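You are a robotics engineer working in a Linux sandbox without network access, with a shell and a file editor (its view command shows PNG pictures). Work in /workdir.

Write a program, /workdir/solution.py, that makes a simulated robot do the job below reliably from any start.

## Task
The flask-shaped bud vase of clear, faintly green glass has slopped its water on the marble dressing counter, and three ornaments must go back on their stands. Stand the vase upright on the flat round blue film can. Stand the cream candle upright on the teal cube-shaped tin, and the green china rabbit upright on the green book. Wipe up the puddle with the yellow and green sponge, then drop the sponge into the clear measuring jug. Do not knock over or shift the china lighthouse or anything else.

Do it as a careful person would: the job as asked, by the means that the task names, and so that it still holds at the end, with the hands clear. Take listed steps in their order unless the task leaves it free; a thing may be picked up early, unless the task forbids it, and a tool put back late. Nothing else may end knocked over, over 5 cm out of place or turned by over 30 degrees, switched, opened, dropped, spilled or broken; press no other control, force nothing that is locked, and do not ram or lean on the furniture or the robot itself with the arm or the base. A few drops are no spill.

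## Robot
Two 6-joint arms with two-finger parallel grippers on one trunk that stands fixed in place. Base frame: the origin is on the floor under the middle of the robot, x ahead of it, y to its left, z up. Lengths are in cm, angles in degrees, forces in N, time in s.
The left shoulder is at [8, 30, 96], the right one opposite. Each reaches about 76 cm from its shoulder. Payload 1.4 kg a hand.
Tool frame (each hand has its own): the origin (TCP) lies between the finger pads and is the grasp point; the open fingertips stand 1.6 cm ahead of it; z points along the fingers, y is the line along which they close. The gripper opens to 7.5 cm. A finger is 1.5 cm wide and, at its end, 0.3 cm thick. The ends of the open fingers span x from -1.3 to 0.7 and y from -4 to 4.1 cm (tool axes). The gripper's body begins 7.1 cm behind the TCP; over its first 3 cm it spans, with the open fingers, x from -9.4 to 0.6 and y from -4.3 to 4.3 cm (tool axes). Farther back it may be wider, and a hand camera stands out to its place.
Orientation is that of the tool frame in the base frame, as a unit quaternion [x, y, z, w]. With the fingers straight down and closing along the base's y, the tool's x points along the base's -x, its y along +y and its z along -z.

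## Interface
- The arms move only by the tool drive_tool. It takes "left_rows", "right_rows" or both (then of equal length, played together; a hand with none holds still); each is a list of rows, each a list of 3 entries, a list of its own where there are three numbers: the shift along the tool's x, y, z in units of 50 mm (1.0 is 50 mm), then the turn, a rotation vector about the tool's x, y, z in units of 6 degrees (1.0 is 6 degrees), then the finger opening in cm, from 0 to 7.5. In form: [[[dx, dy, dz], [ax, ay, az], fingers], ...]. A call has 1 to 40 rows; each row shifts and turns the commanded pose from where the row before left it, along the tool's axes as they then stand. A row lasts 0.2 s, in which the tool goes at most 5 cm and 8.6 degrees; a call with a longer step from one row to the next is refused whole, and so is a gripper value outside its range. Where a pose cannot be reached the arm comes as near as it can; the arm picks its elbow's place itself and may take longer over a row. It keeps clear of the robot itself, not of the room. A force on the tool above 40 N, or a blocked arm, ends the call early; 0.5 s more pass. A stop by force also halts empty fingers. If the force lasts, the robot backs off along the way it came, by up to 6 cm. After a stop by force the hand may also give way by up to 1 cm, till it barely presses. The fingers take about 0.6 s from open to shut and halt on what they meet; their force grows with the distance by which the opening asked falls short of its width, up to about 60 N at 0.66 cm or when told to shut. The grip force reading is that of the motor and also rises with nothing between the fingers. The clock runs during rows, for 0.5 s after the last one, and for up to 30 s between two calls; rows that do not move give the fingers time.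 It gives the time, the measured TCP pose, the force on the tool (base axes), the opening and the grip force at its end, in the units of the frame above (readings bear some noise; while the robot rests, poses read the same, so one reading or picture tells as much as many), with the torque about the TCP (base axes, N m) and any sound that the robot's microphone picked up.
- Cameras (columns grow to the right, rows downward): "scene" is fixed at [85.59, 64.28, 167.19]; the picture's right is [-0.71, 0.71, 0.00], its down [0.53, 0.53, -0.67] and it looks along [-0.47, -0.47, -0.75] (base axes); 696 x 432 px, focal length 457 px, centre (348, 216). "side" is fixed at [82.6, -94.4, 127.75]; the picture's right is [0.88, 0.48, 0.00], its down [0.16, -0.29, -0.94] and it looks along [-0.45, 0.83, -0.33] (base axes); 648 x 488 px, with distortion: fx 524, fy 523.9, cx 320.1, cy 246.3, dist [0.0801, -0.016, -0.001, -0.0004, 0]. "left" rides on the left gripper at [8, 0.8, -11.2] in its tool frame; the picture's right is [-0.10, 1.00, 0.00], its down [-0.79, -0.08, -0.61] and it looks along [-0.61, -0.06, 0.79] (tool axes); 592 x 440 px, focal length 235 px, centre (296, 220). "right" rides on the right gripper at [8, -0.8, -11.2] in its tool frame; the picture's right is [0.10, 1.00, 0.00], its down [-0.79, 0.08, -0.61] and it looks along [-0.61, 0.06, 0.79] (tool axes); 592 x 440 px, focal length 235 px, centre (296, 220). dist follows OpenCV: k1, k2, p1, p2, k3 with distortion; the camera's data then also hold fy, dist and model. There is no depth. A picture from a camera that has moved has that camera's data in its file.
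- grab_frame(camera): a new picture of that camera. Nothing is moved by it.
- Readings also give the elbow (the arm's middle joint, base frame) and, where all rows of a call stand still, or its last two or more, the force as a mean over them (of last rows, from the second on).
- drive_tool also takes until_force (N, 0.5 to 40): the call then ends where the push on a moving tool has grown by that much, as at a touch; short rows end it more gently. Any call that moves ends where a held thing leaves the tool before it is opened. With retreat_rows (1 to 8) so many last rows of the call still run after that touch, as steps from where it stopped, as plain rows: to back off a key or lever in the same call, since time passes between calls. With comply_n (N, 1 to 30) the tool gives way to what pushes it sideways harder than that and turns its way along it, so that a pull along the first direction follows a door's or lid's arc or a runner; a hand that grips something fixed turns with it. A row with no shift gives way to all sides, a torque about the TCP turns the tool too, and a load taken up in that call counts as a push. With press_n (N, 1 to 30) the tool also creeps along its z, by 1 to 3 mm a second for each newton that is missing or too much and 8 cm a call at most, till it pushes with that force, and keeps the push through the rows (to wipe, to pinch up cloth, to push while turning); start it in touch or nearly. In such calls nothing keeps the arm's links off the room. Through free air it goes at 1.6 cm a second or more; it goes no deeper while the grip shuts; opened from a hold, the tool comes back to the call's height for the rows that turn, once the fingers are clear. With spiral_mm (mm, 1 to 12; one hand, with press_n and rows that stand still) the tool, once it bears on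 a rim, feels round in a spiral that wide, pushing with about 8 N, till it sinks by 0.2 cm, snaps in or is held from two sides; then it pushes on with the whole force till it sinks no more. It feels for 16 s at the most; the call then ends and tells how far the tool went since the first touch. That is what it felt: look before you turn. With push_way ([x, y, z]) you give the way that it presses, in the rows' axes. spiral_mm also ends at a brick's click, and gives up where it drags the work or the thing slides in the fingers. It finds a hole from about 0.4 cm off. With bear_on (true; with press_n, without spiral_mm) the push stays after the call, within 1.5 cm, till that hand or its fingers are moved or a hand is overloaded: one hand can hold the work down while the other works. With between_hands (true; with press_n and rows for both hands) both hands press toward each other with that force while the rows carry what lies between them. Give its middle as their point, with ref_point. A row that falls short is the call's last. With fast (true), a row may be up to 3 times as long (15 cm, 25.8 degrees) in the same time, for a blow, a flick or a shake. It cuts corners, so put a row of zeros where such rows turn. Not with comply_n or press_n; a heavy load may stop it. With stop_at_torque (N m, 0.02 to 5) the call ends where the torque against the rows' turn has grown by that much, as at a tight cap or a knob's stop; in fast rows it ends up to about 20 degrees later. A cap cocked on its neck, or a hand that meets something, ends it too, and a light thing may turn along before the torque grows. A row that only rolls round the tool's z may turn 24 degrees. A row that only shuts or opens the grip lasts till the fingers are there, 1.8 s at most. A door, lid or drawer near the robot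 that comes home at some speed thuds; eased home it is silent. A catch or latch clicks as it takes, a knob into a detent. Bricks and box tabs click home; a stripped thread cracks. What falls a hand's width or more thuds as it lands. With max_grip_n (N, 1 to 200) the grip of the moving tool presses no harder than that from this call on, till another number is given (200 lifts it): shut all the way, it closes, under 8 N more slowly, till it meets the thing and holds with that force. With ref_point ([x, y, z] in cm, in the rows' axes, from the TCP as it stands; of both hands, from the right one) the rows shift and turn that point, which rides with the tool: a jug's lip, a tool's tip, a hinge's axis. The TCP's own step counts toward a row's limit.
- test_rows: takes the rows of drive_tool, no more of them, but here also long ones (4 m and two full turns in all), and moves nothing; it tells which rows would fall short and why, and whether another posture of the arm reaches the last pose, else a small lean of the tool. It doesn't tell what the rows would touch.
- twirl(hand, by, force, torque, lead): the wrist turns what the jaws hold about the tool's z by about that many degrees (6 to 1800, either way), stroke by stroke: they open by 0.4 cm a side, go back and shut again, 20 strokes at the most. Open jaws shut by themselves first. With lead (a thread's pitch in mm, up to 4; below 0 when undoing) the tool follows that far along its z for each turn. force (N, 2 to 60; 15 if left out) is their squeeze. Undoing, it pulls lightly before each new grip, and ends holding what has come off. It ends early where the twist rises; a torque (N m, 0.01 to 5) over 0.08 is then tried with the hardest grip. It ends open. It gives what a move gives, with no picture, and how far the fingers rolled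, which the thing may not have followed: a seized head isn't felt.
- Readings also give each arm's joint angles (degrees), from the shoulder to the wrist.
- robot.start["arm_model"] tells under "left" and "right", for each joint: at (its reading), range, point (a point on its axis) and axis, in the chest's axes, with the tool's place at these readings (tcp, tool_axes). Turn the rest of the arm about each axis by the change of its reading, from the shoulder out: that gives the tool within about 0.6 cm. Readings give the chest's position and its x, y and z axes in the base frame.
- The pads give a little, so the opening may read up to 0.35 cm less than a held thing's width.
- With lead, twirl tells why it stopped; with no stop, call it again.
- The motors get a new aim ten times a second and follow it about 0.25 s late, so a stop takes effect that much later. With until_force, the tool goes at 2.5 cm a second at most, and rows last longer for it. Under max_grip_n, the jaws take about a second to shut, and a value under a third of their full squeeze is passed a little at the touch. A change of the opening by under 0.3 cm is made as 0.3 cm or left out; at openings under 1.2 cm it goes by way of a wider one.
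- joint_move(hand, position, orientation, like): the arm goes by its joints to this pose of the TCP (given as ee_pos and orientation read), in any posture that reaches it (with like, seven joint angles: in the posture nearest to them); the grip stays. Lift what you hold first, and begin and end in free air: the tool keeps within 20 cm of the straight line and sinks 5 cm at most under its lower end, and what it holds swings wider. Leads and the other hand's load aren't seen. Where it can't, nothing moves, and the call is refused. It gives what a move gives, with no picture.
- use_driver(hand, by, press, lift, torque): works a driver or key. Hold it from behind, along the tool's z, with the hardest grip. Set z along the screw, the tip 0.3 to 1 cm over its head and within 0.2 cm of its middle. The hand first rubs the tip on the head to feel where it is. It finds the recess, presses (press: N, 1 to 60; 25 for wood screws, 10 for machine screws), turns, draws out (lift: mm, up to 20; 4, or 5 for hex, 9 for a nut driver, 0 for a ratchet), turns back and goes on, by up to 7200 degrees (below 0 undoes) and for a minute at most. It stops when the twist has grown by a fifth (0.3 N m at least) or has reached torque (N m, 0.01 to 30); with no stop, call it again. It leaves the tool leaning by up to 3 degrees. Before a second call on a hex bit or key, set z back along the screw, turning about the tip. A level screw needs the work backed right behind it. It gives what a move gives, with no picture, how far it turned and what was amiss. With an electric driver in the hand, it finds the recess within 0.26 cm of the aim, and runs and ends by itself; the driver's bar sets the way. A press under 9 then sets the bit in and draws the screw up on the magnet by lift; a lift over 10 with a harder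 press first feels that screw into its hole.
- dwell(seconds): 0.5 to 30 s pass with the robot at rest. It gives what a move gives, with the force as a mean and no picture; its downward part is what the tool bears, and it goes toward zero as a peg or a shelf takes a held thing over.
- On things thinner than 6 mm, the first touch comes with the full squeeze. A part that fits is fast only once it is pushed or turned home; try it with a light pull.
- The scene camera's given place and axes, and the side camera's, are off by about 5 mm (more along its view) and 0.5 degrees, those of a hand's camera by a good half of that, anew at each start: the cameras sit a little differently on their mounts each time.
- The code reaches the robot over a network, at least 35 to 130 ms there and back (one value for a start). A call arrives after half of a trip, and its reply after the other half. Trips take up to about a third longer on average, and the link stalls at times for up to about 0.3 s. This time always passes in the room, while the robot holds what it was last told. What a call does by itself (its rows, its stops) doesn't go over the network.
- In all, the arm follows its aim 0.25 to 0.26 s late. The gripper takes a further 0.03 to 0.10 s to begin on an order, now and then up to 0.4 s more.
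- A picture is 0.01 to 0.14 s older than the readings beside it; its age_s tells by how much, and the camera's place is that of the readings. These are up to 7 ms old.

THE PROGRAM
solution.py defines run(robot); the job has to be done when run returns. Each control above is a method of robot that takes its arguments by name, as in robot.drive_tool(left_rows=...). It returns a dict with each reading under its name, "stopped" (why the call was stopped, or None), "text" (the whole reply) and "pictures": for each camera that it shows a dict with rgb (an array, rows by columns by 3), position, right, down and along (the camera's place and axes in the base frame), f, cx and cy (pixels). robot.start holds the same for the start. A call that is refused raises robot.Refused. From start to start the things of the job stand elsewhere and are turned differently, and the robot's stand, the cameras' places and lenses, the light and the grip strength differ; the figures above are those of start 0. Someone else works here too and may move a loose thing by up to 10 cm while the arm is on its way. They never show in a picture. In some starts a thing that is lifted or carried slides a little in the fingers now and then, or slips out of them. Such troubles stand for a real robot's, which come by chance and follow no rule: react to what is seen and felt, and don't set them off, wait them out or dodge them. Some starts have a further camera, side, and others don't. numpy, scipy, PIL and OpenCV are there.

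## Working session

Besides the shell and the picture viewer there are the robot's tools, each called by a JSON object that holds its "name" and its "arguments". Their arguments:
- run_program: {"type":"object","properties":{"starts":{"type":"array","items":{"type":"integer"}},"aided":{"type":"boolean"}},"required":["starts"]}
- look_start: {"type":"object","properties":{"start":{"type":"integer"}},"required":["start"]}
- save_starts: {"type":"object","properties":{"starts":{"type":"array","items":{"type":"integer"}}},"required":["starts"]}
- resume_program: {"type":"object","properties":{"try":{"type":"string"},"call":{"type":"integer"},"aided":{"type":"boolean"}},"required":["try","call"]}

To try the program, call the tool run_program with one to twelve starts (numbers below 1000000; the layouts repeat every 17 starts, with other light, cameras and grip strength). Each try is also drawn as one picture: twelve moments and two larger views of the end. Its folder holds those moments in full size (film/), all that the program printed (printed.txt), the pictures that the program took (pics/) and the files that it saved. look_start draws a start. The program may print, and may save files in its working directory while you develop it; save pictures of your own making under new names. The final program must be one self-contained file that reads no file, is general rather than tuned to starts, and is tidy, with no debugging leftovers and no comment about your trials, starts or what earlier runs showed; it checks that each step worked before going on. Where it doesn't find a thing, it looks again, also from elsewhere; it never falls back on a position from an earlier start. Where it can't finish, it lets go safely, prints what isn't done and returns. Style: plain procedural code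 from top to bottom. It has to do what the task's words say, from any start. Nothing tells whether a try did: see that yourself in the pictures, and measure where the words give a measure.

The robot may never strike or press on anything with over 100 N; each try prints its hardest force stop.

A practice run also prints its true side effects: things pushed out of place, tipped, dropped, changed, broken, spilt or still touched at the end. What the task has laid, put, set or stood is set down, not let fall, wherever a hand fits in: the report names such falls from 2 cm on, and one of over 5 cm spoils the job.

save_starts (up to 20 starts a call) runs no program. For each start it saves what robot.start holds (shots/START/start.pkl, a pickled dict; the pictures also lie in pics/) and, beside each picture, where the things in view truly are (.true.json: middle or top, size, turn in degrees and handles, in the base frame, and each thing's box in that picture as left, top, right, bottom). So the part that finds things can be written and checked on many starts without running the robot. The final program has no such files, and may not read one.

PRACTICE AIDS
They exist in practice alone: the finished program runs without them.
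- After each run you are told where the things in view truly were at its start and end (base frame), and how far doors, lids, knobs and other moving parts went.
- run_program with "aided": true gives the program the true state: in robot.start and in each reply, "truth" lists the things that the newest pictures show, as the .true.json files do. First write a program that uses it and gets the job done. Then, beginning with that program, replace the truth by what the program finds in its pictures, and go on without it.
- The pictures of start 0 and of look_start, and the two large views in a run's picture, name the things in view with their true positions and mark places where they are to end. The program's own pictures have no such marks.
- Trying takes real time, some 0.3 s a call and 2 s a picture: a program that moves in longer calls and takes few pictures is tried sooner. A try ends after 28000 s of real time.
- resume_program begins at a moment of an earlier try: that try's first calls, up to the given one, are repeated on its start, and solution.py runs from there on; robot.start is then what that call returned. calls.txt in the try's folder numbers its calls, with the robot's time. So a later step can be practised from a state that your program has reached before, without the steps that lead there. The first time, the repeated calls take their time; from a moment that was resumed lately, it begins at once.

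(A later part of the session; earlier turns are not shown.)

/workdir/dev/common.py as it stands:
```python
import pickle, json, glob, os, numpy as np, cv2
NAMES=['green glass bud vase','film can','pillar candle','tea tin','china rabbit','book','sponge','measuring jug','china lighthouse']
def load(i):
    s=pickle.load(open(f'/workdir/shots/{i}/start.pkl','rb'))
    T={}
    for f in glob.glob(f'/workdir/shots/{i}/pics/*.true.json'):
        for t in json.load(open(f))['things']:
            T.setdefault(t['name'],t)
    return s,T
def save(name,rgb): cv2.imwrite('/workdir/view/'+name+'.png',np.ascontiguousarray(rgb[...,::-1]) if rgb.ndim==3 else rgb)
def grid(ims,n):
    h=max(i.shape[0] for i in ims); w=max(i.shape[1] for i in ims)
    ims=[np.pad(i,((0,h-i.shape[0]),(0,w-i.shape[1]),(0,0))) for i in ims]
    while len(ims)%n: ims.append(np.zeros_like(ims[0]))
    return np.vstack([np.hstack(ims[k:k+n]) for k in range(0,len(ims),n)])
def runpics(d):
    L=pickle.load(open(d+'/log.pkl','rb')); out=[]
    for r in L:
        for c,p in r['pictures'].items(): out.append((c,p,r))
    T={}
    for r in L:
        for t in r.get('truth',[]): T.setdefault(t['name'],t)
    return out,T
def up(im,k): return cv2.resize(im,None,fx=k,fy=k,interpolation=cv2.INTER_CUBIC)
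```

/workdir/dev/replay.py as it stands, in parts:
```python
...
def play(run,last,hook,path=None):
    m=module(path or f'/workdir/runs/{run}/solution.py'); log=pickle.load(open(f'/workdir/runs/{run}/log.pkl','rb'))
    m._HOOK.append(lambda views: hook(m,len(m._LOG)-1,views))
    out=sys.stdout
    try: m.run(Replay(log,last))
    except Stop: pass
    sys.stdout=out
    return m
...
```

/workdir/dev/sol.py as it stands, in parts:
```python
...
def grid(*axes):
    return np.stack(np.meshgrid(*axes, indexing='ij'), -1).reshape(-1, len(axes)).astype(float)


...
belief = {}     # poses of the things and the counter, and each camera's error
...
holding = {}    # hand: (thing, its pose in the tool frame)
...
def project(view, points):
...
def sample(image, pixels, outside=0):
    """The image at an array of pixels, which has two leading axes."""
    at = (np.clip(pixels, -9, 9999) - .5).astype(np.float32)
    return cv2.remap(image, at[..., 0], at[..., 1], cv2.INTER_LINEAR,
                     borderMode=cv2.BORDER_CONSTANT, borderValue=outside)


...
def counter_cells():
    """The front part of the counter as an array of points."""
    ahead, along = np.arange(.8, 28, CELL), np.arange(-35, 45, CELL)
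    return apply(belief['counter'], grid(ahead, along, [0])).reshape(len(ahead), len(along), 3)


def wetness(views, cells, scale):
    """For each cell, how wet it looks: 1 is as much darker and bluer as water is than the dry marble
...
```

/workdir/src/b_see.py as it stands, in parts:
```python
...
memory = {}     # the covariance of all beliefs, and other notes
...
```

```bash
cd /workdir; python - <<'EOF'
import pickle
L=pickle.load(open('runs/010_start47/log.pkl','rb'))
for k in (171,175): print(L[k][2]['text'][:600]); print(L[k][2]['right_joint angles'])
print([j['range'] for j in L[0][2]['arm_model']['right']['joints']] if 'joints' in L[0][2]['arm_model']['right'] else L[0][2]['arm_model']['right'].keys())
EOF
cd dev; cat > dump.py <<'EOF'
"""dump.py RUN..: replays and stores the state at each puddle look (views, beliefs) in /tmp/pud/RUN.pkl"""
import sys,os,copy,io,contextlib
from replay import *
os.makedirs('/tmp/pud',exist_ok=True)
for run in sys.argv[1:]:
    out=[]
    def hook(m,k,views):
        if sum(v['camera'] in m.SIDE for v in views)==2:
            out.append(dict(k=k,views=[{a:b for a,b in v.items() if a!='paint'} for v in views],belief=copy.deepcopy(m.belief),lost=set(m.memory['lost']),holding=copy.deepcopy(m.holding)))
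    with contextlib.redirect_stdout(io.StringIO()): play(run,1e9,hook)
    pickle.dump(out,open(f'/tmp/pud/{run}.pkl','wb')); print(run,[o['k'] for o in out])
EOF
(python dump.py 010_start42 010_start38 010_start41 010_start45 010_start37 010_start39 009_start0 009_start2 > /tmp/d1.txt 2>&1 &) ; python dump.py 010_start47 010_start40 010_start43 010_start46 010_start48 010_start49 009_start1; cat /tmp/d1.txt
```

```text
time: 198.3
left_ee_pos: [32.95, 23.08, 108.02]
left_orientation: [0.07, 0.979, -0.015, 0.193]
left_contact_force: [-1.2, 0.9, -1.5]
left_wrist_torque: [-0.03, -0.03, -0.06]
left_width: 7.5
left_grasp_force: 0.0
left_joint angles: [14.9, -5.5, 0.0, 86.8, 76.5, 92.4, 6.3]
left_elbow: [5.49, 30.09, 122.3]
right_ee_pos: [46.24, 30.74, 87.79]
right_orientation: [-0.271, 0.764, 0.249, 0.53]
right_contact_force: [5.2, 8.1, -1.4]
right_wrist_torque: [0.0, 0.02, -0.01]
right_width: 4.1
right_grasp_force: 6.2
right_joint angles: [58.9, 71.1, 0.0, 44.0, -6.3, 103.5, 10.1]
right_elbow: [19.93, -6.9, 104.
[58.9, 71.1, 0.0, 44.0, -6.3, 103.5, 10.1]
time: 201.4
left_ee_pos: [32.95, 23.08, 108.03]
left_orientation: [0.07, 0.979, -0.015, 0.193]
left_contact_force: [-1.9, 1.0, -1.2]
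left_wrist_torque: [-0.06, -0.03, -0.08]
left_width: 7.5
left_grasp_force: 0.0
left_joint angles: [14.9, -5.5, 0.0, 86.7, 76.5, 92.4, 6.3]
left_elbow: [5.49, 30.09, 122.3]
right_ee_pos: [46.24, 30.74, 87.8]
right_orientation: [-0.271, 0.764, 0.249, 0.53]
right_contact_force: [4.2, 6.9, -2.2]
right_wrist_torque: [0.0, 0.05, 0.0]
right_width: 4.1
right_grasp_force: 6.3
right_joint angles: [58.9, 71.1, 0.0, 44.0, -6.3, 103.5, 10.1]
right_elbow: [19.93, -6.9, 104.5]

[58.9, 71.1, 0.0, 44.0, -6.3, 103.5, 10.1]
dict_keys(['at', 'range', 'point', 'axis', 'slides', 'tcp', 'tool_axes'])
010_start47 [7, 142, 181, 225]
010_start40 [7, 134, 176, 200]
010_start43 [7, 144, 180, 206]
010_start46 [7, 139, 176, 199]
010_start48 [7, 161, 199, 223]
010_start49 [7, 139, 176, 201]
009_start1 [7, 139, 179, 203]
```

```bash
cd /workdir; python - <<'EOF'
import pickle
L=pickle.load(open('runs/010_start47/log.pkl','rb'))
for k in (171,175): print(L[k][2]['text'][650:])
print(L[0][2]['arm_model']['right']['range'])
EOF
sleep 45; cat /tmp/d1.txt; cd dev; cat > t_wet.py <<'EOF'
import sys,pickle,types,numpy as np,cv2
import sol as m, common as C
def load(run,i):
    o=pickle.load(open(f'/tmp/pud/{run}.pkl','rb'))[i]
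    m.belief.clear(); m.belief.update(o['belief']); m.memory.update(lost=o['lost']); m.holding.clear(); m.holding.update(o['holding'])
    for v in o['views']: v['paint']={}
    return o['views']
def heat(w): return cv2.applyColorMap(np.clip((w+.3)/1.5*255,0,255).astype(np.uint8),cv2.COLORMAP_INFERNO)[::-1,::-1,::-1].copy()
if __name__=='__main__':
    ims=[]
    for run in sys.argv[1:]:
        for i in (0,1):
            views=load(run,i); cells=m.counter_cells()
            wet,_=m.wetness(views,cells,4.5)
            a=heat(wet); cv2.putText(a,run[4:]+' %d'%i,(2,12),0,.4,(255,255,255)); ims.append(a)
            v=[v for v in views if v['camera']=='scene'][0]
            ims.append(m.sample(v['rgb'],m.project(v,cells))[::-1,::-1].copy())
    C.save('a',C.grid(ims,4))
EOF
python t_wet.py 010_start42 010_start47 010_start38 010_start41 010_start45 010_start40 010_start49 010_start39
```

```text
he arm can: row 4 (row 4: the arm would meet the other arm; short by 0.4 cm and 0.0 degrees)
right joints allow a turn about the tool's z of: [100.0, -20.0]
chest position: [-0.01, 0.01, 95.99]
chest axes: [[1.0, 0.0, 0.0], [0.0, 1.0, 0.0], [0.0, 0.0, 1.0]]
arm can: row 1 (row 1: the arm would meet the other arm; short by 2.3 cm and 0.0 degrees)
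right joints allow a turn about the tool's z of: [100.0, -20.0]
chest position: [-0.01, 0.01, 95.99]
chest axes: [[1.0, 0.0, 0.0], [0.0, 1.0, 0.0], [0.0, 0.0, 1.0]]
[[-148.0, 173.0], [-88.0, 118.0], [0.0, 0.0], [2.0, 175.0], [-88.0, 88.0], [2.0, 178.0], [-118.0, 118.0]]
010_start42 [7, 139, 145]
010_start38 [7, 135, 174, 197]
010_start41 [7, 135, 171, 195]
010_start45 [7, 156, 199, 222]
010_start37 [7, 164, 204, 227]
010_start39 [7, 150, 187, 210]
009_start0 [7, 171, 209, 232]
009_start2 [7, 142, 180, 204]
```

View /workdir/view/a.png

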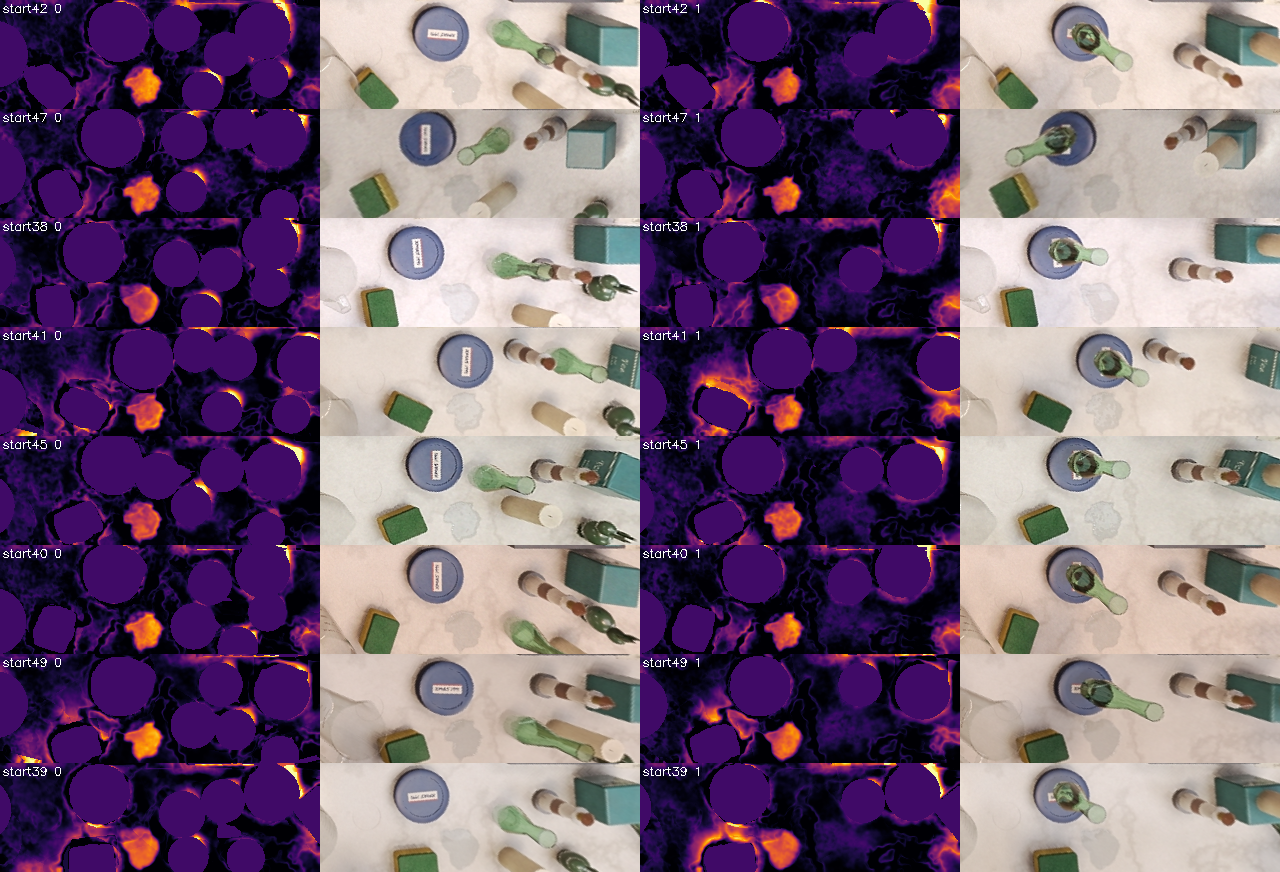

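```bash
cd /workdir/dev; cat > t.py <<'EOF'
from t_wet import *
import glob
ims=[]
def blob(w):
    b=lambda k: cv2.blur(w,(k,k),borderType=cv2.BORDER_CONSTANT)
    return b(23)-b(55)
for f in sorted(glob.glob('/tmp/pud/*.pkl')):
    run=f.split('/')[-1][:-4]; W=[]
    for i in (0,1):
        views=load(run,i); cells=m.counter_cells(); W.append(m.wetness(views,cells,4.5)[0])
    s=run
    c=None
    for w in W+[(W[0]+W[1])/2, np.minimum(*W)]:
        b=blob(w)
        if c is None: c=cells.reshape(-1,3)[b.argmax()]
        near=np.linalg.norm(cells-c,axis=2)<6
        s+=' | %.2f vs %.2f'%(b[near].max(),b[~near].max())
    print(s,c.round(1))
    if run[-2:] in ('42','47'): continue
    i0,j0=np.unravel_index(blob(W[0]).argmax(),W[0].shape); cut=lambda a:a[:70,j0-45:j0+45][::-1,::-1]
    row=[]
    for i,sc in ((1,4.5),(2,2.5)):
        views=load(run,i); w=m.wetness(views,cells,sc)[0]
        v=[v for v in views if v['camera']=='scene'][0]
        g=m.sample(v['rgb'],m.project(v,cells)).astype(np.float32); g=cut(g); g=np.clip((g-np.median(g,axis=(0,1)))*4+128,0,255).astype(np.uint8)
        row+=[g,cut(heat(w)[::-1,::-1])]
    a=cv2.resize(np.hstack(row),None,fx=1.7,fy=1.7); cv2.putText(a,run[9:],(2,12),0,.5,(255,0,0)); ims.append(a)
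C.save('a',C.grid(ims,2))
EOF
python t.py
```

```text
009_start0 | 0.74 vs 0.34 | 0.80 vs 0.41 | 0.77 vs 0.37 | 0.76 vs 0.32 [40.7  3.7 81. ]
009_start1 | 0.59 vs 0.38 | 0.56 vs 0.45 | 0.58 vs 0.41 | 0.57 vs 0.38 [50.8  8.8 81. ]
009_start2 | 0.78 vs 0.22 | 0.78 vs 0.37 | 0.78 vs 0.26 | 0.78 vs 0.21 [50.1  4.  81. ]
010_start37 | 0.70 vs 0.33 | 0.67 vs 0.51 | 0.68 vs 0.38 | 0.68 vs 0.28 [45.8  9.5 81.1]
010_start38 | 0.49 vs 0.20 | 0.52 vs 0.35 | 0.50 vs 0.24 | 0.49 vs 0.17 [46.6  8.7 81. ]
010_start39 | 0.53 vs 0.28 | 0.51 vs 0.35 | 0.52 vs 0.30 | 0.53 vs 0.25 [45.6  9.2 81. ]
010_start40 | 0.66 vs 0.23 | 0.62 vs 0.31 | 0.64 vs 0.27 | 0.63 vs 0.24 [45.8  8.2 81. ]
010_start41 | 0.55 vs 0.25 | 0.59 vs 0.44 | 0.57 vs 0.23 | 0.54 vs 0.13 [39.6  7.7 81. ]
010_start42 | 0.69 vs 0.33 | 0.59 vs 0.46 | 0.64 vs 0.39 | 0.59 vs 0.31 [45.5  8.5 81. ]
010_start43 | 0.72 vs 0.39 | 0.66 vs 0.50 | 0.69 vs 0.43 | 0.67 vs 0.36 [50.4  9.3 81. ]
010_start45 | 0.50 vs 0.35 | 0.56 vs 0.41 | 0.53 vs 0.37 | 0.52 vs 0.31 [51.1  8.5 81. ]
010_start46 | 0.77 vs 0.36 | 0.86 vs 0.48 | 0.82 vs 0.42 | 0.79 vs 0.36 [44.7 14.7 81. ]
010_start47 | 0.62 vs 0.20 | 0.62 vs 0.46 | 0.61 vs 0.25 | 0.59 vs 0.16 [45.4  9.  81. ]
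010_start48 | 0.74 vs 0.35 | 0.70 vs 0.46 | 0.72 vs 0.40 | 0.72 vs 0.34 [50.7  8.5 81.1]
010_start49 | 0.71 vs 0.26 | 0.62 vs 0.32 | 0.66 vs 0.27 | 0.63 vs 0.24 [40.7  8.2 81. ]
```

View /workdir/view/a.png

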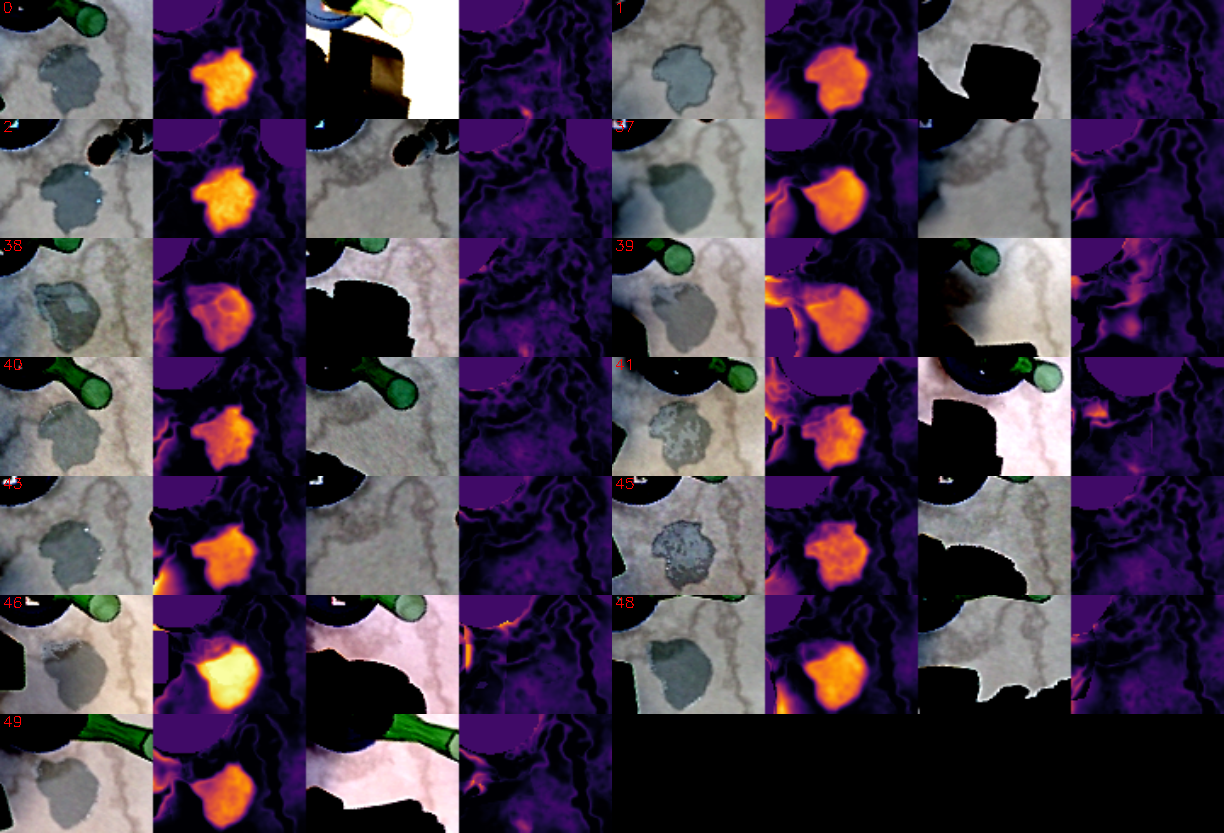

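```bash
cd /workdir; for r in 42 49; do echo == $r; cut -c1-230 runs/010_start$r/notes.txt | sed -n '/PLAN rabbit/,/puddle/p' | grep -v ' way ' | sed 's/can:[-0-9.]* //; s/spon:[-0-9.]* //; s/vase:[-0-9.]* //; s/jug:[-0-9.]* //; s/ligh:[-0-9.]* //'; done; grep -n -B3 -A3 'follow book' runs/010_start49/notes.txt | cut -c1-200;  cut -c1-200 runs/010_start49/notes.txt | sed -n '/gripped/,/PLAN candle/p' | head -22
```

```text
== 42
[90] PLAN rabbit right cost 4.7 heading -55 tilt 42 
[94]   look riscsi  book:0.8 tin:0.8 rabb:0.6 cand:0.5 | [ 0.2  0.1 -1.2] [-3.9 -2.5  5.3]
[96]   look ri  book:0.3 tin:0.8 rabb:0.6 | [ 0.4  0.2 -1. ] [-4.2 -2.9  5.9]
[98]   look ri  book:0.2 tin:0.8 rabb:0.6 | [ 0.2  0.2 -0.8] [-4.3 -3.1  6.1]
[100]   look ri  book:-0.0 tin:0.4 rabb:0.6 | [ 0.   0.2 -0.8] [-3.9 -2.8  5.9]
[102]    before grip [ 47.52 -22.33  83.4 ] w 7.49 g 0.0 F [-3.0, -1.6, 0.8] 
[103]    gripped [ 47.5  -22.31  83.43] w 4.86 g 20.2 F [-1.3, 1.6, 0.1] 
[104]    lifted [ 47.2  -22.42  85.68] w 4.86 g 26.0 F [-0.1, -0.4, -2.9] true [47.4, -22.4, 88.2] tilt 2 foot [83.1, 93.4]
[107]   look riscsi  book:0.8 tin:0.8 rabb:0.7[,0.3,-1.,-0.1] cand:0.6 | [-0.   0.2 -0.6] [-3.4 -2.   5.2] lean 2
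[108]    over [ 45.67 -50.58  89.93] w 4.81 g 24.9 F [-4.3, 1.3, -1.7] true [45.5, -51.8, 93.3] tilt 3 foot [88.1, 98.5]
[111]   look riscsi  book:0.9 tin:0.7 rabb:0.6[,0.3,-1.7,-0.5] cand:0.6 | [-0.9 -1.1 -0.6] [-0.9 -5.3  4.9] lean 1
[113]    over [ 45.74 -50.3   88.02] w 4.81 g 24.8 F [1.0, -1.2, 0.2] true [46.3, -50.3, 90.7] tilt 2 foot [85.6, 95.8]
[116]   look riscsi  book:0.8 tin:0.8 rabb:0.4[,1.,-3.,-0.4] cand:0.6 | [-2.3 -1.3 -0.2] [-0.1 -4.4  4.8] lean 2
[119]    lower 1.39 [ 45.42 -50.07  88.1 ] w 4.81 g 24.1 F [1.3, -0.6, 0.5] true [45.4, -48.8, 90.3] tilt 1 foot [85.2, 95.4]
[120]    lower 0.40 [ 45.59 -50.12  87.1 ] w 4.81 g 25.1 F [1.3, 0.2, 0.8] true [45.6, -48.8, 89.3] tilt 1 foot [84.1, 94.4]
[121]    lower -0.29 [ 45.55 -50.13  86.42] w 4.81 g 24.3 F [-0.4, -0.5, 1.1] true [45.6, -48.8, 88.6] tilt 1 foot [83.5, 93.7]
[122]    lower -0.34 [ 45.86 -50.25  86.34] w 4.81 g 24.6 F [-0.1, -0.3, 3.4] true [45.9, -49.0, 88.6] tilt 1 foot [83.5, 93.7]
[123]    eased [ 45.87 -50.25  86.35] w 4.81 g 24.8 F [-2.9, -0.9, 0.3] true [45.9, -49.0, 88.6] tilt 1 foot [83.5, 93.7]
[128]   look riscsi  book:0.8 tin:0.7 rabb:0.6[,0.6,-2.,,0.,] cand:0.6 | [-3.3 -1.3 -0. ] [-2.3  1.2  5. ]
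[133]    follow rabbit was 0.19/1.50 new 0.32 [0.  1.3 0. ]
[133]   look riscsi  book:0.8 tin:0.8 rabb:0.2[,0.6,-1.8,0.,] cand:0.5 | [-0.  -0.9 -1.5] [ 2.6 -4.1  2.1]
[139]    follow rabbit was 0.41/1.54 new 0.36 [-2.4  4.8 -2.5]
[139]   look leriscsi  book:0.8 tin:0.9 rabb:0.4[,0.6,-1.6,0.,] cand:0.6 | [ 0.5  0.5 -0.1] [-0.3 -0.4 -2.6]
[139]    puddle [ 66.9 -26.8  81. ] core 0.83 area 18.0625
== 49
[92] PLAN rabbit right cost 3.0 heading -80 tilt 21 
[96]   look riscsi  book:0.5[-2.,,1.1,-0.,] tin:0.8 rabb:0.6 cand:0.8 | [ 0.1  0.5 -0.4] [-3.3 -0.4  2.3]
[99]   look ri  book:0.4[-1.9,1.,-0.,] tin:0.8 rabb:0.7 cand:1.0 | [-0.   0.5 -0.1] [-3.8 -0.3  1.4]
[103]   look ri  book:0.5[-1.8,1.1,-0.,] tin:0.8 rabb:0.8[,0.5,-0.9,0.1] cand:1.0 | [-0.1  0.5 -0.1] [-3.9 -0.5  1.1]
[106]   look ri  tin:0.9 rabb:0.7[,0.7,-0.9,0.1] | [ 0.   0.5 -0.1] [-4.1 -0.2  1.1]
[106]    before grip [ 37.42 -24.98  84.54] w 7.49 g 0.1 F [0.5, 0.4, 1.2] 
[107]    gripped [ 37.28 -25.01  84.39] w 4.9 g 21.9 F [-1.8, -0.6, -0.4] 
[108]    lifted [ 36.96 -25.1   87.15] w 4.9 g 21.9 F [-0.4, 0.7, -2.1] true [36.6, -24.6, 88.8] tilt 1 foot [83.6, 93.9]
[111]   look riscsi  book:0.7[-1.9,1.,-0.,] tin:0.9 rabb:0.8[,0.4,-0.9,-0.1] cand:0.8 | [-0.1  0.5  0. ] [-4.1 -0.6  1.4] lean 1
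[112]    over [ 40.17 -50.34  90.96] w 4.9 g 21.6 F [-2.7, 2.4, -2.3] true [39.6, -50.3, 92.7] tilt 2 foot [87.5, 97.8]
[115]   look riscsi  book:0.5[-1.8,1.,-0.,] tin:0.9 rabb:0.5[-0.1,-0.2,-0.9] cand:0.8 | [-0.1 -0.2  0.6] [-2.2 -0.3  0.4] lean 1
[116]    over [ 40.35 -50.52  88.81] w 4.9 g 21.9 F [-8.3, 3.6, -2.0] true [40.4, -50.4, 91.0] tilt 1 foot [85.9, 96.1]
[119]   look riscsi  book:0.5[-1.8,1.,-0.,] tin:0.9 rabb:0.8[-0.1,0.,-0.9] cand:0.8 | [-0.1 -0.3  0.5] [-2.2  0.2  0.4] lean 1
[120]    lower 0.85 [ 40.64 -50.81  88.13] w 4.9 g 21.4 F [-3.6, 1.9, 0.5] true [40.8, -50.6, 90.3] tilt 1 foot [85.2, 95.3]
[121]    lower 0.01 [ 40.66 -50.8   87.29] w 4.9 g 21.8 F [-0.2, -0.1, 0.6] true [40.8, -50.6, 89.5] tilt 1 foot [84.4, 94.5]
[122]    lower -0.65 [ 40.73 -50.8   86.63] w 4.9 g 22.0 F [1.0, 0.4, 1.5] true [40.9, -50.6, 88.8] tilt 1 foot [83.8, 93.9]
[123]    eased [ 40.62 -50.7   86.64] w 4.9 g 21.4 F [-1.0, 0.5, -0.9] true [40.8, -50.6, 88.8] tilt 1 foot [83.7, 93.9]
[128]    follow book was 0.42/2.58 new 0.43 [-1.3 -0.7 -0. ]
[128]    follow rabbit was 0.41/0.45 new 0.53 [ 4.4  6.6 -2.5]
[128]   look riscsi  book:0.4[-1.8,1.,-0.,] tin:0.9 rabb:0.4 cand:0.8 | [-0.2 -0.4  0.7] [-2.  -0.2 -0.2]
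[133]   look riscsi  book:0.5[-1.9,0.8,-0.1] tin:0.9 rabb:0.5 cand:0.6 | [-0.6 -1.1 -0.7] [ 1.2 -2.  -0.1]
[139]    follow book was 0.36/1.91 new 0.39 [6.  2.1 0. ]
[139]   look leriscsi  book:0.4[-1.9,0.9,-0.1] tin:0.9 rabb:0.5 cand:0.7 | [-0.2 -0.1  0.3] [ 1.3 -0.6 -0.2]
[139]    puddle [41.  8. 81.] core 0.67 area 40.25
32-[69]   look riscsi  book:0.7 can:0.9 tin:0.9[,0.7,-0.6,0.,] spon:0.9 rabb:0.7 vase:0.8 cand:0.8[,0.6,-0.6,-0.1] ligh:0.7 jug:0.7 | [-0.6 -0.3 -0.5] [-0.3 -2.4  0. ] lean 1
33-[69]    way right [ 52.3 -26.   98.5] worst 1.2
34-[71]    over [ 52.26 -25.87  98.71] w 5.11 g 22.7 F [-9.1, -1.9, -4.3] true [52.6, -25.4, 97.8] tilt 1 foot [92.7, 102.8]
35:[74]    follow book was 0.34/0.61 new 0.55 [-2.3  1.8 -0. ]
36-[74]   look riscsi  book:0.6[-1.9,0.8,-0.,] can:0.9 tin:0.9 spon:0.9 rabb:0.6 vase:0.7 cand:0.7[,0.7,-0.5,-0.,] ligh:0.6 jug:0.7 | [-0.6 -0.5 -0.4] [ 0.3 -2.9 -0.6] lean 1
37-[75]    over [ 52.51 -26.17  96.41] w 5.11 g 22.7 F [5.2, 0.5, 1.1] true [52.8, -25.5, 95.6] tilt 1 foot [90.5, 100.6]
38-[78]   look riscsi  book:0.6[-1.9,0.8,-0.,] can:0.9 tin:0.9 spon:0.9 rabb:0.6 vase:0.7 cand:0.8[,0.7,-0.6,-0.,] ligh:0.6 jug:0.7 | [-0.6 -0.6 -0.3] [ 0.3 -3.  -0.5] lean 1
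--
40-[80]    lower -0.10 [ 52.71 -26.17  94.81] w 5.11 g 22.7 F [4.0, 0.1, 2.3] true [53.0, -25.4, 94.0] tilt 0 foot [89.0, 99.1]
41-[81]    lower -0.13 [ 53.02 -26.17  94.76] w 5.11 g 22.7 F [5.8, 0.9, 3.7] true [53.3, -25.4, 94.0] tilt 0 foot [89.0, 99.0]
42-[82]    eased [ 53.02 -26.16  94.78] w 5.11 g 21.9 F [-1.0, 0.5, -1.2] true [53.3, -25.4, 94.0] tilt 0 foot [89.0, 99.0]
43:[87]    follow book was 0.39/1.30 new 0.42 [-1.8  0.6  0. ]
44-[87]   look riscsi  book:0.5[-1.9,0.8,-0.1] can:0.9 tin:0.9[,0.7,-0.6,0.,] spon:0.9 rabb:0.5 vase:0.7 cand:0.9[,0.7,-0.6,0.,] ligh:0.6 jug:0.7 | [-0.5 -0.7 -0.4] [ 0.7 -3.4 -0.2]
45-[88]    way right [ 26.5 -32.6 106.6] worst 0.5
46-[92]   look riscsi  book:0.5[-1.9,1.,-0.,] can:0.9 tin:0.9 spon:0.9 rabb:0.6 vase:0.8 cand:0.7[,0.7,-0.6,0.,] ligh:0.7 jug:0.7 | [-0.8 -1.2 -1.1] [ 1.3 -1.6 -0.6]
--
63-[121]    lower 0.01 [ 40.66 -50.8   87.29] w 4.9 g 21.8 F [-0.2, -0.1, 0.6] true [40.8, -50.6, 89.5] tilt 1 foot [84.4, 94.5]
64-[122]    lower -0.65 [ 40.73 -50.8   86.63] w 4.9 g 22.0 F [1.0, 0.4, 1.5] true [40.9, -50.6, 88.8] tilt 1 foot [83.8, 93.9]
65-[123]    eased [ 40.62 -50.7   86.64] w 4.9 g 21.4 F [-1.0, 0.5, -0.9] true [40.8, -50.6, 88.8] tilt 1 foot [83.7, 93.9]
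66:[128]    follow book was 0.42/2.58 new 0.43 [-1.3 -0.7 -0. ]
67-[128]    follow rabbit was 0.41/0.45 new 0.53 [ 4.4  6.6 -2.5]
68-[128]   look riscsi  book:0.4[-1.8,1.,-0.,] can:0.9 tin:0.9 spon:0.9 rabb:0.4 vase:0.7 cand:0.8 ligh:0.7 jug:0.7 | [-0.2 -0.4  0.7] [-2.  -0.2 -0.2]
69-[129]    way right [ 26.5 -32.3 105.4] worst 0.5
70-[133]   look riscsi  book:0.5[-1.9,0.8,-0.1] can:0.9 tin:0.9 spon:0.9 rabb:0.5 vase:0.8 cand:0.6 ligh:0.7 jug:0.7 | [-0.6 -1.1 -0.7] [ 1.2 -2.  -0.1]
71-[133]    way left [ 33.6  22.9 107.9] worst 0.4
72-[134]    way right [ 33.4 -24.1 108.9] worst 0.4
73:[139]    follow book was 0.36/1.91 new 0.39 [6.  2.1 0. ]
74-[139]   look leriscsi  book:0.4[-1.9,0.9,-0.1] can:0.9 tin:0.9 spon:0.9 rabb:0.5 vase:0.8 cand:0.7 ligh:0.6 jug:0.7 | [-0.2 -0.1  0.3] [ 1.3 -0.6 -0.2]
75-[139]    puddle [41.  8. 81.] core 0.67 area 40.25
76-[139]    way right [ 26.5 -32.4 107. ] worst 0.5
77-[140] PLAN sponge left cost 2.5 heading -75 tilt 1 
78-[140]    way left [39.6 26.2 91.5] worst 0.0
79:[144]    follow book was 0.43/1.71 new 0.39 [0.  0.1 0. ]
80-[144]    follow rabbit was 0.36/1.11 new 0.37 [ 1.   7.1 -2.5]
81-[144]   look lescsi  book:0.4[-1.9,0.9,-0.1] can:0.9 tin:0.8 spon:1.0 rabb:0.4 vase:0.8 cand:0.7 ligh:0.8 jug:0.7 | [-0.1  0.2  1.1] [-0.9 -3.9 -1.1]
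82-[147]   look le  spon:1.0 | [-0.2  0.2  1.1] [-1.  -4.2 -1.1]
--
85-[152]    before grip [39.39 26.46 83.46] w 7.49 g 0.1 F [-0.2, -0.8, 2.8] 
86-[153]    gripped [39.33 26.58 83.37] w 4.28 g 6.3 F [-2.5, 0.5, 2.6] 
87-[154]    lifted [38.97 26.65 85.94] w 3.78 g 6.3 F [0.7, -0.2, -2.2] true [38.8, 25.8, 84.8] tilt None foot 86.7
88:[157]    follow book was 0.44/1.71 new 0.39 [ 0.  1. -0.]
89-[157]    follow rabbit was 0.35/1.12 new 0.33 [-0.3  0.   0. ]
90-[157]   look lescsi  book:0.4[-1.9,0.9,-0.,] can:0.9 tin:0.9 spon:0.8[,0.5,0.,-0.3] rabb:0.3 vase:0.8 cand:0.7 ligh:0.7 jug:0.7 | [-0.5  0.4  0.7] [-0.7 -3.  -0.5] lean 2
91-[157]    wipe cost 0.3 [40.7  8.2 81. ] [4.2 3.3 0. ] 3
--
100-[168]    wiped [39.7   8.83 83.81] w 3.82 g 8.8 F [-1.0, 7.8, 5.8] true [39.2, 9.0, 82.7] tilt None foot 84.7
101-[170]    way left [39.7 26.1 88.5] worst 0.4
102-[171]    way right [ 33.6  -6.2 109. ] worst 1.0
103:[176]    follow book was 0.45/1.67 new 0.39 [ 0.   2.2 -0. ]
104-[176]   look leriscsi  book:0.4[-1.9,1.,-0.,] can:0.9 tin:0.9 spon:0.9[,0.5,-0.2,-0.2] rabb:0.5 vase:0.9 cand:0.6 ligh:0.6 jug:0.7 | [-0.7  0.3  0.3] [-1.3 -0.6 -0.6] lean 2
105-[176]    water left 0.0 seen 1.00
106-[176]    way right [ 26.2 -31.6 106.7] worst 0.5
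107-[177]    drop [ 0. 80.] price 11.1 girth 3.4
108-[177]    way left [ 47.9  46.3 103.5] worst 2.3
109:[182]    follow book was 0.40/0.80 new 0.44 [ 0.3  2.2 -0. ]
110-[182]   look lescsi  book:0.4[-1.9,1.,-0.,] can:0.9 tin:0.7 spon:0.9[0.4,0.2,0.,] rabb:0.4 vase:1.0 cand:0.7 ligh:0.8 jug:0.8 | [-0.6  0.1  0.1] [-1.1  3.2 -0.1] lean 84
111:[187]    follow book was 0.41/0.80 new 0.44 [ 0.3  1.9 -0. ]
112-[187]   look lescsi  book:0.4[-1.9,1.,-0.,] can:0.9 tin:0.7 spon:0.9[0.4,0.3,0.1] rabb:0.4 vase:1.0 cand:0.7 ligh:0.8 jug:0.8 | [-0.7 -0.1  0.1] [-0.9  4.8 -0.2] lean 87
113:[191]    follow book was 0.40/0.80 new 0.44 [ 0.3  2.2 -0. ]
114-[191]   look lescsi  book:0.4[-1.9,1.,-0.,] can:0.8 tin:0.8 spon:0.7[0.4,0.3,0.1] rabb:0.4 vase:1.0 cand:0.7 ligh:0.8 jug:0.7 | [-0.7 -0.   0.1] [-0.8  5.3 -0. ] lean 87
115-[191]    dropping [-0.1  0.1 -0. ] [48.15 46.74 98.48] w 3.78 g 6.4 F [-2.5, -2.8, 1.7] true [49.6, 46.5, 98.8] tilt None foot 103.7
116-[193]    way left [ 26.7  31.8 106.1] worst 0.5
117-[197]   look lescsi  book:0.5[-1.9,1.1,-0.,] can:0.9 tin:0.9 rabb:0.5 vase:0.7 cand:0.8 ligh:0.6 jug:0.8 NO-sponge | [-0.5  0.  -0.1] [ 0.7 -0.4 -0.2]
118-[197]    in jug 0.64/3.00
119:[201]    follow book was 0.42/2.56 new 0.51 [ 1.7 -1.  -0. ]
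120-[201]   look leriscsi  book:0.4[-1.9,1.,-0.,] can:0.9 tin:0.9 rabb:0.5 vase:0.8 cand:0.7 ligh:0.6 jug:0.8 NO-sponge | [-0.4 -0.  -0.1] [ 0.7 -0.6 -0.3]
121-All done.
[23]    gripped [44.64 -3.5  89.76] w 3.49 g 21.5 F [-0.2, 1.4, 0.3] 
[25]    lifted [44.47 -3.29 93.05] w 3.49 g 20.5 F [5.2, -2.1, -2.0] true [44.1, -3.1, 90.8] tilt 1 foot [84.2, 97.3]
[28]   look lescsi  book:0.7 can:0.8 tin:0.8 spon:0.9 rabb:0.6 vase:0.7[,0.5,-0.2,-0.1] cand:0.9 ligh:0.7 jug:0.8 | [-0.1  0.3  0.3] [ 0.5 -0.1 -0.5] lean 0
[28]    way left [54.4 14.7 95.2] worst 0.7
[30]    over [54.53 14.34 95.45] w 3.64 g 21.1 F [-9.2, 0.7, -4.0] true [54.0, 13.7, 89.7] tilt 6 foot [82.8, 96.5]
[33]   look lescsi  book:0.8 can:0.9 tin:0.9 spon:0.9 rabb:0.6 vase:0.6[0.6,0.1,1.,] cand:0.8 ligh:0.7 jug:0.7 | [-0.6  0.1  0.5] [ 0.7 -0.4  0.1] lean 3
[34]    over [54.64 14.41 95.6 ] w 3.64 g 21.3 F [-9.7, 1.4, -5.2] true [53.7, 14.5, 89.7] tilt 4 foot [82.9, 96.6]
[37]   look lescsi  book:0.8 can:0.9 tin:0.9 spon:0.9 rabb:0.6 vase:0.8[,0.7,-0.2,-0.1] cand:0.8 ligh:0.7 jug:0.7 | [-0.6  0.2  0.5] [ 0.6 -0.5  0.1] lean 2
[38]    lower 0.12 [54.99 14.41 95.5 ] w 3.64 g 21.3 F [3.6, -1.1, 2.0] true [54.1, 14.4, 89.6] tilt 4 foot [82.8, 96.5]
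[39]    eased [54.86 14.48 95.54] w 3.64 g 21.2 F [-6.4, 0.5, -4.0] true [53.9, 14.4, 89.6] tilt 4 foot [82.8, 96.5]
[44]   look lescsi  book:0.8 can:0.9 tin:0.8 spon:0.9 rabb:0.5 vase:0.8 cand:0.8 ligh:0.7 jug:0.7 | [-0.6  0.3  0.5] [ 0.4 -0.5  0. ]
[44]    way left [ 26.7  32.1 105.8] worst 0.5
[48]   look lescsi  book:0.8 can:0.9 tin:0.8 spon:0.9 rabb:0.5 vase:0.8 cand:0.8 ligh:0.6 jug:0.7 | [-0.5 -0.1  0.4] [ 1.  -0.7 -0.1]
[48] PLAN candle right cost 0.0 heading 0 tilt 28 
[64]    gripped [ 42.74 -14.26  86.98] w 5.11 g 22.9 F [2.7, 0.6, 1.6] 
[66]    lifted [ 42.49 -14.37  90.54] w 5.11 g 22.5 F [-4.1, -3.2, -4.4] true [42.9, -13.8, 89.5] tilt 1 foot [84.5, 94.6]
[69]   look riscsi  book:0.7 can:0.9 tin:0.9[,0.7,-0.6,0.,] spon:0.9 rabb:0.7 vase:0.8 cand:0.8[,0.6,-0.6,-0.1] ligh:0.7 jug:0.7 | [-0.6 -0.3 -0.5] [-0.3 -2.4  0. ] lean 1
[69]    way right [ 52.3 -26.   98.5] worst 1.2
[71]    over [ 52.26 -25.87  98.71] w 5.11 g 22.7 F [-9.1, -1.9, -4.3] true [52.6, -25.4, 97.8] tilt 1 foot [92.7, 102.8]
[74]    follow book was 0.34/0.61 new 0.55 [-2.3  1.8 -0. ]
[74]   look riscsi  book:0.6[-1.9,0.8,-0.,] can:0.9 tin:0.9 spon:0.9 rabb:0.6 vase:0.7 cand:0.7[,0.7,-0.5,-0.,] ligh:0.6 jug:0.7 | [-0.6 -0.5 -0.4] [ 0.3 -2.9 -0.6] lean 1
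[75]    over [ 52.51 -26.17  96.41] w 5.11 g 22.7 F [5.2, 0.5, 1.1] true [52.8, -25.5, 95.6] tilt 1 foot [90.5, 100.6]
```

```bash
cd /workdir/dev; (python replay.py 010_start42 111 116:ri 128:ri 100 >/dev/null; cp ../view/a.png ../view/b.png); echo done
```

```text
done
```

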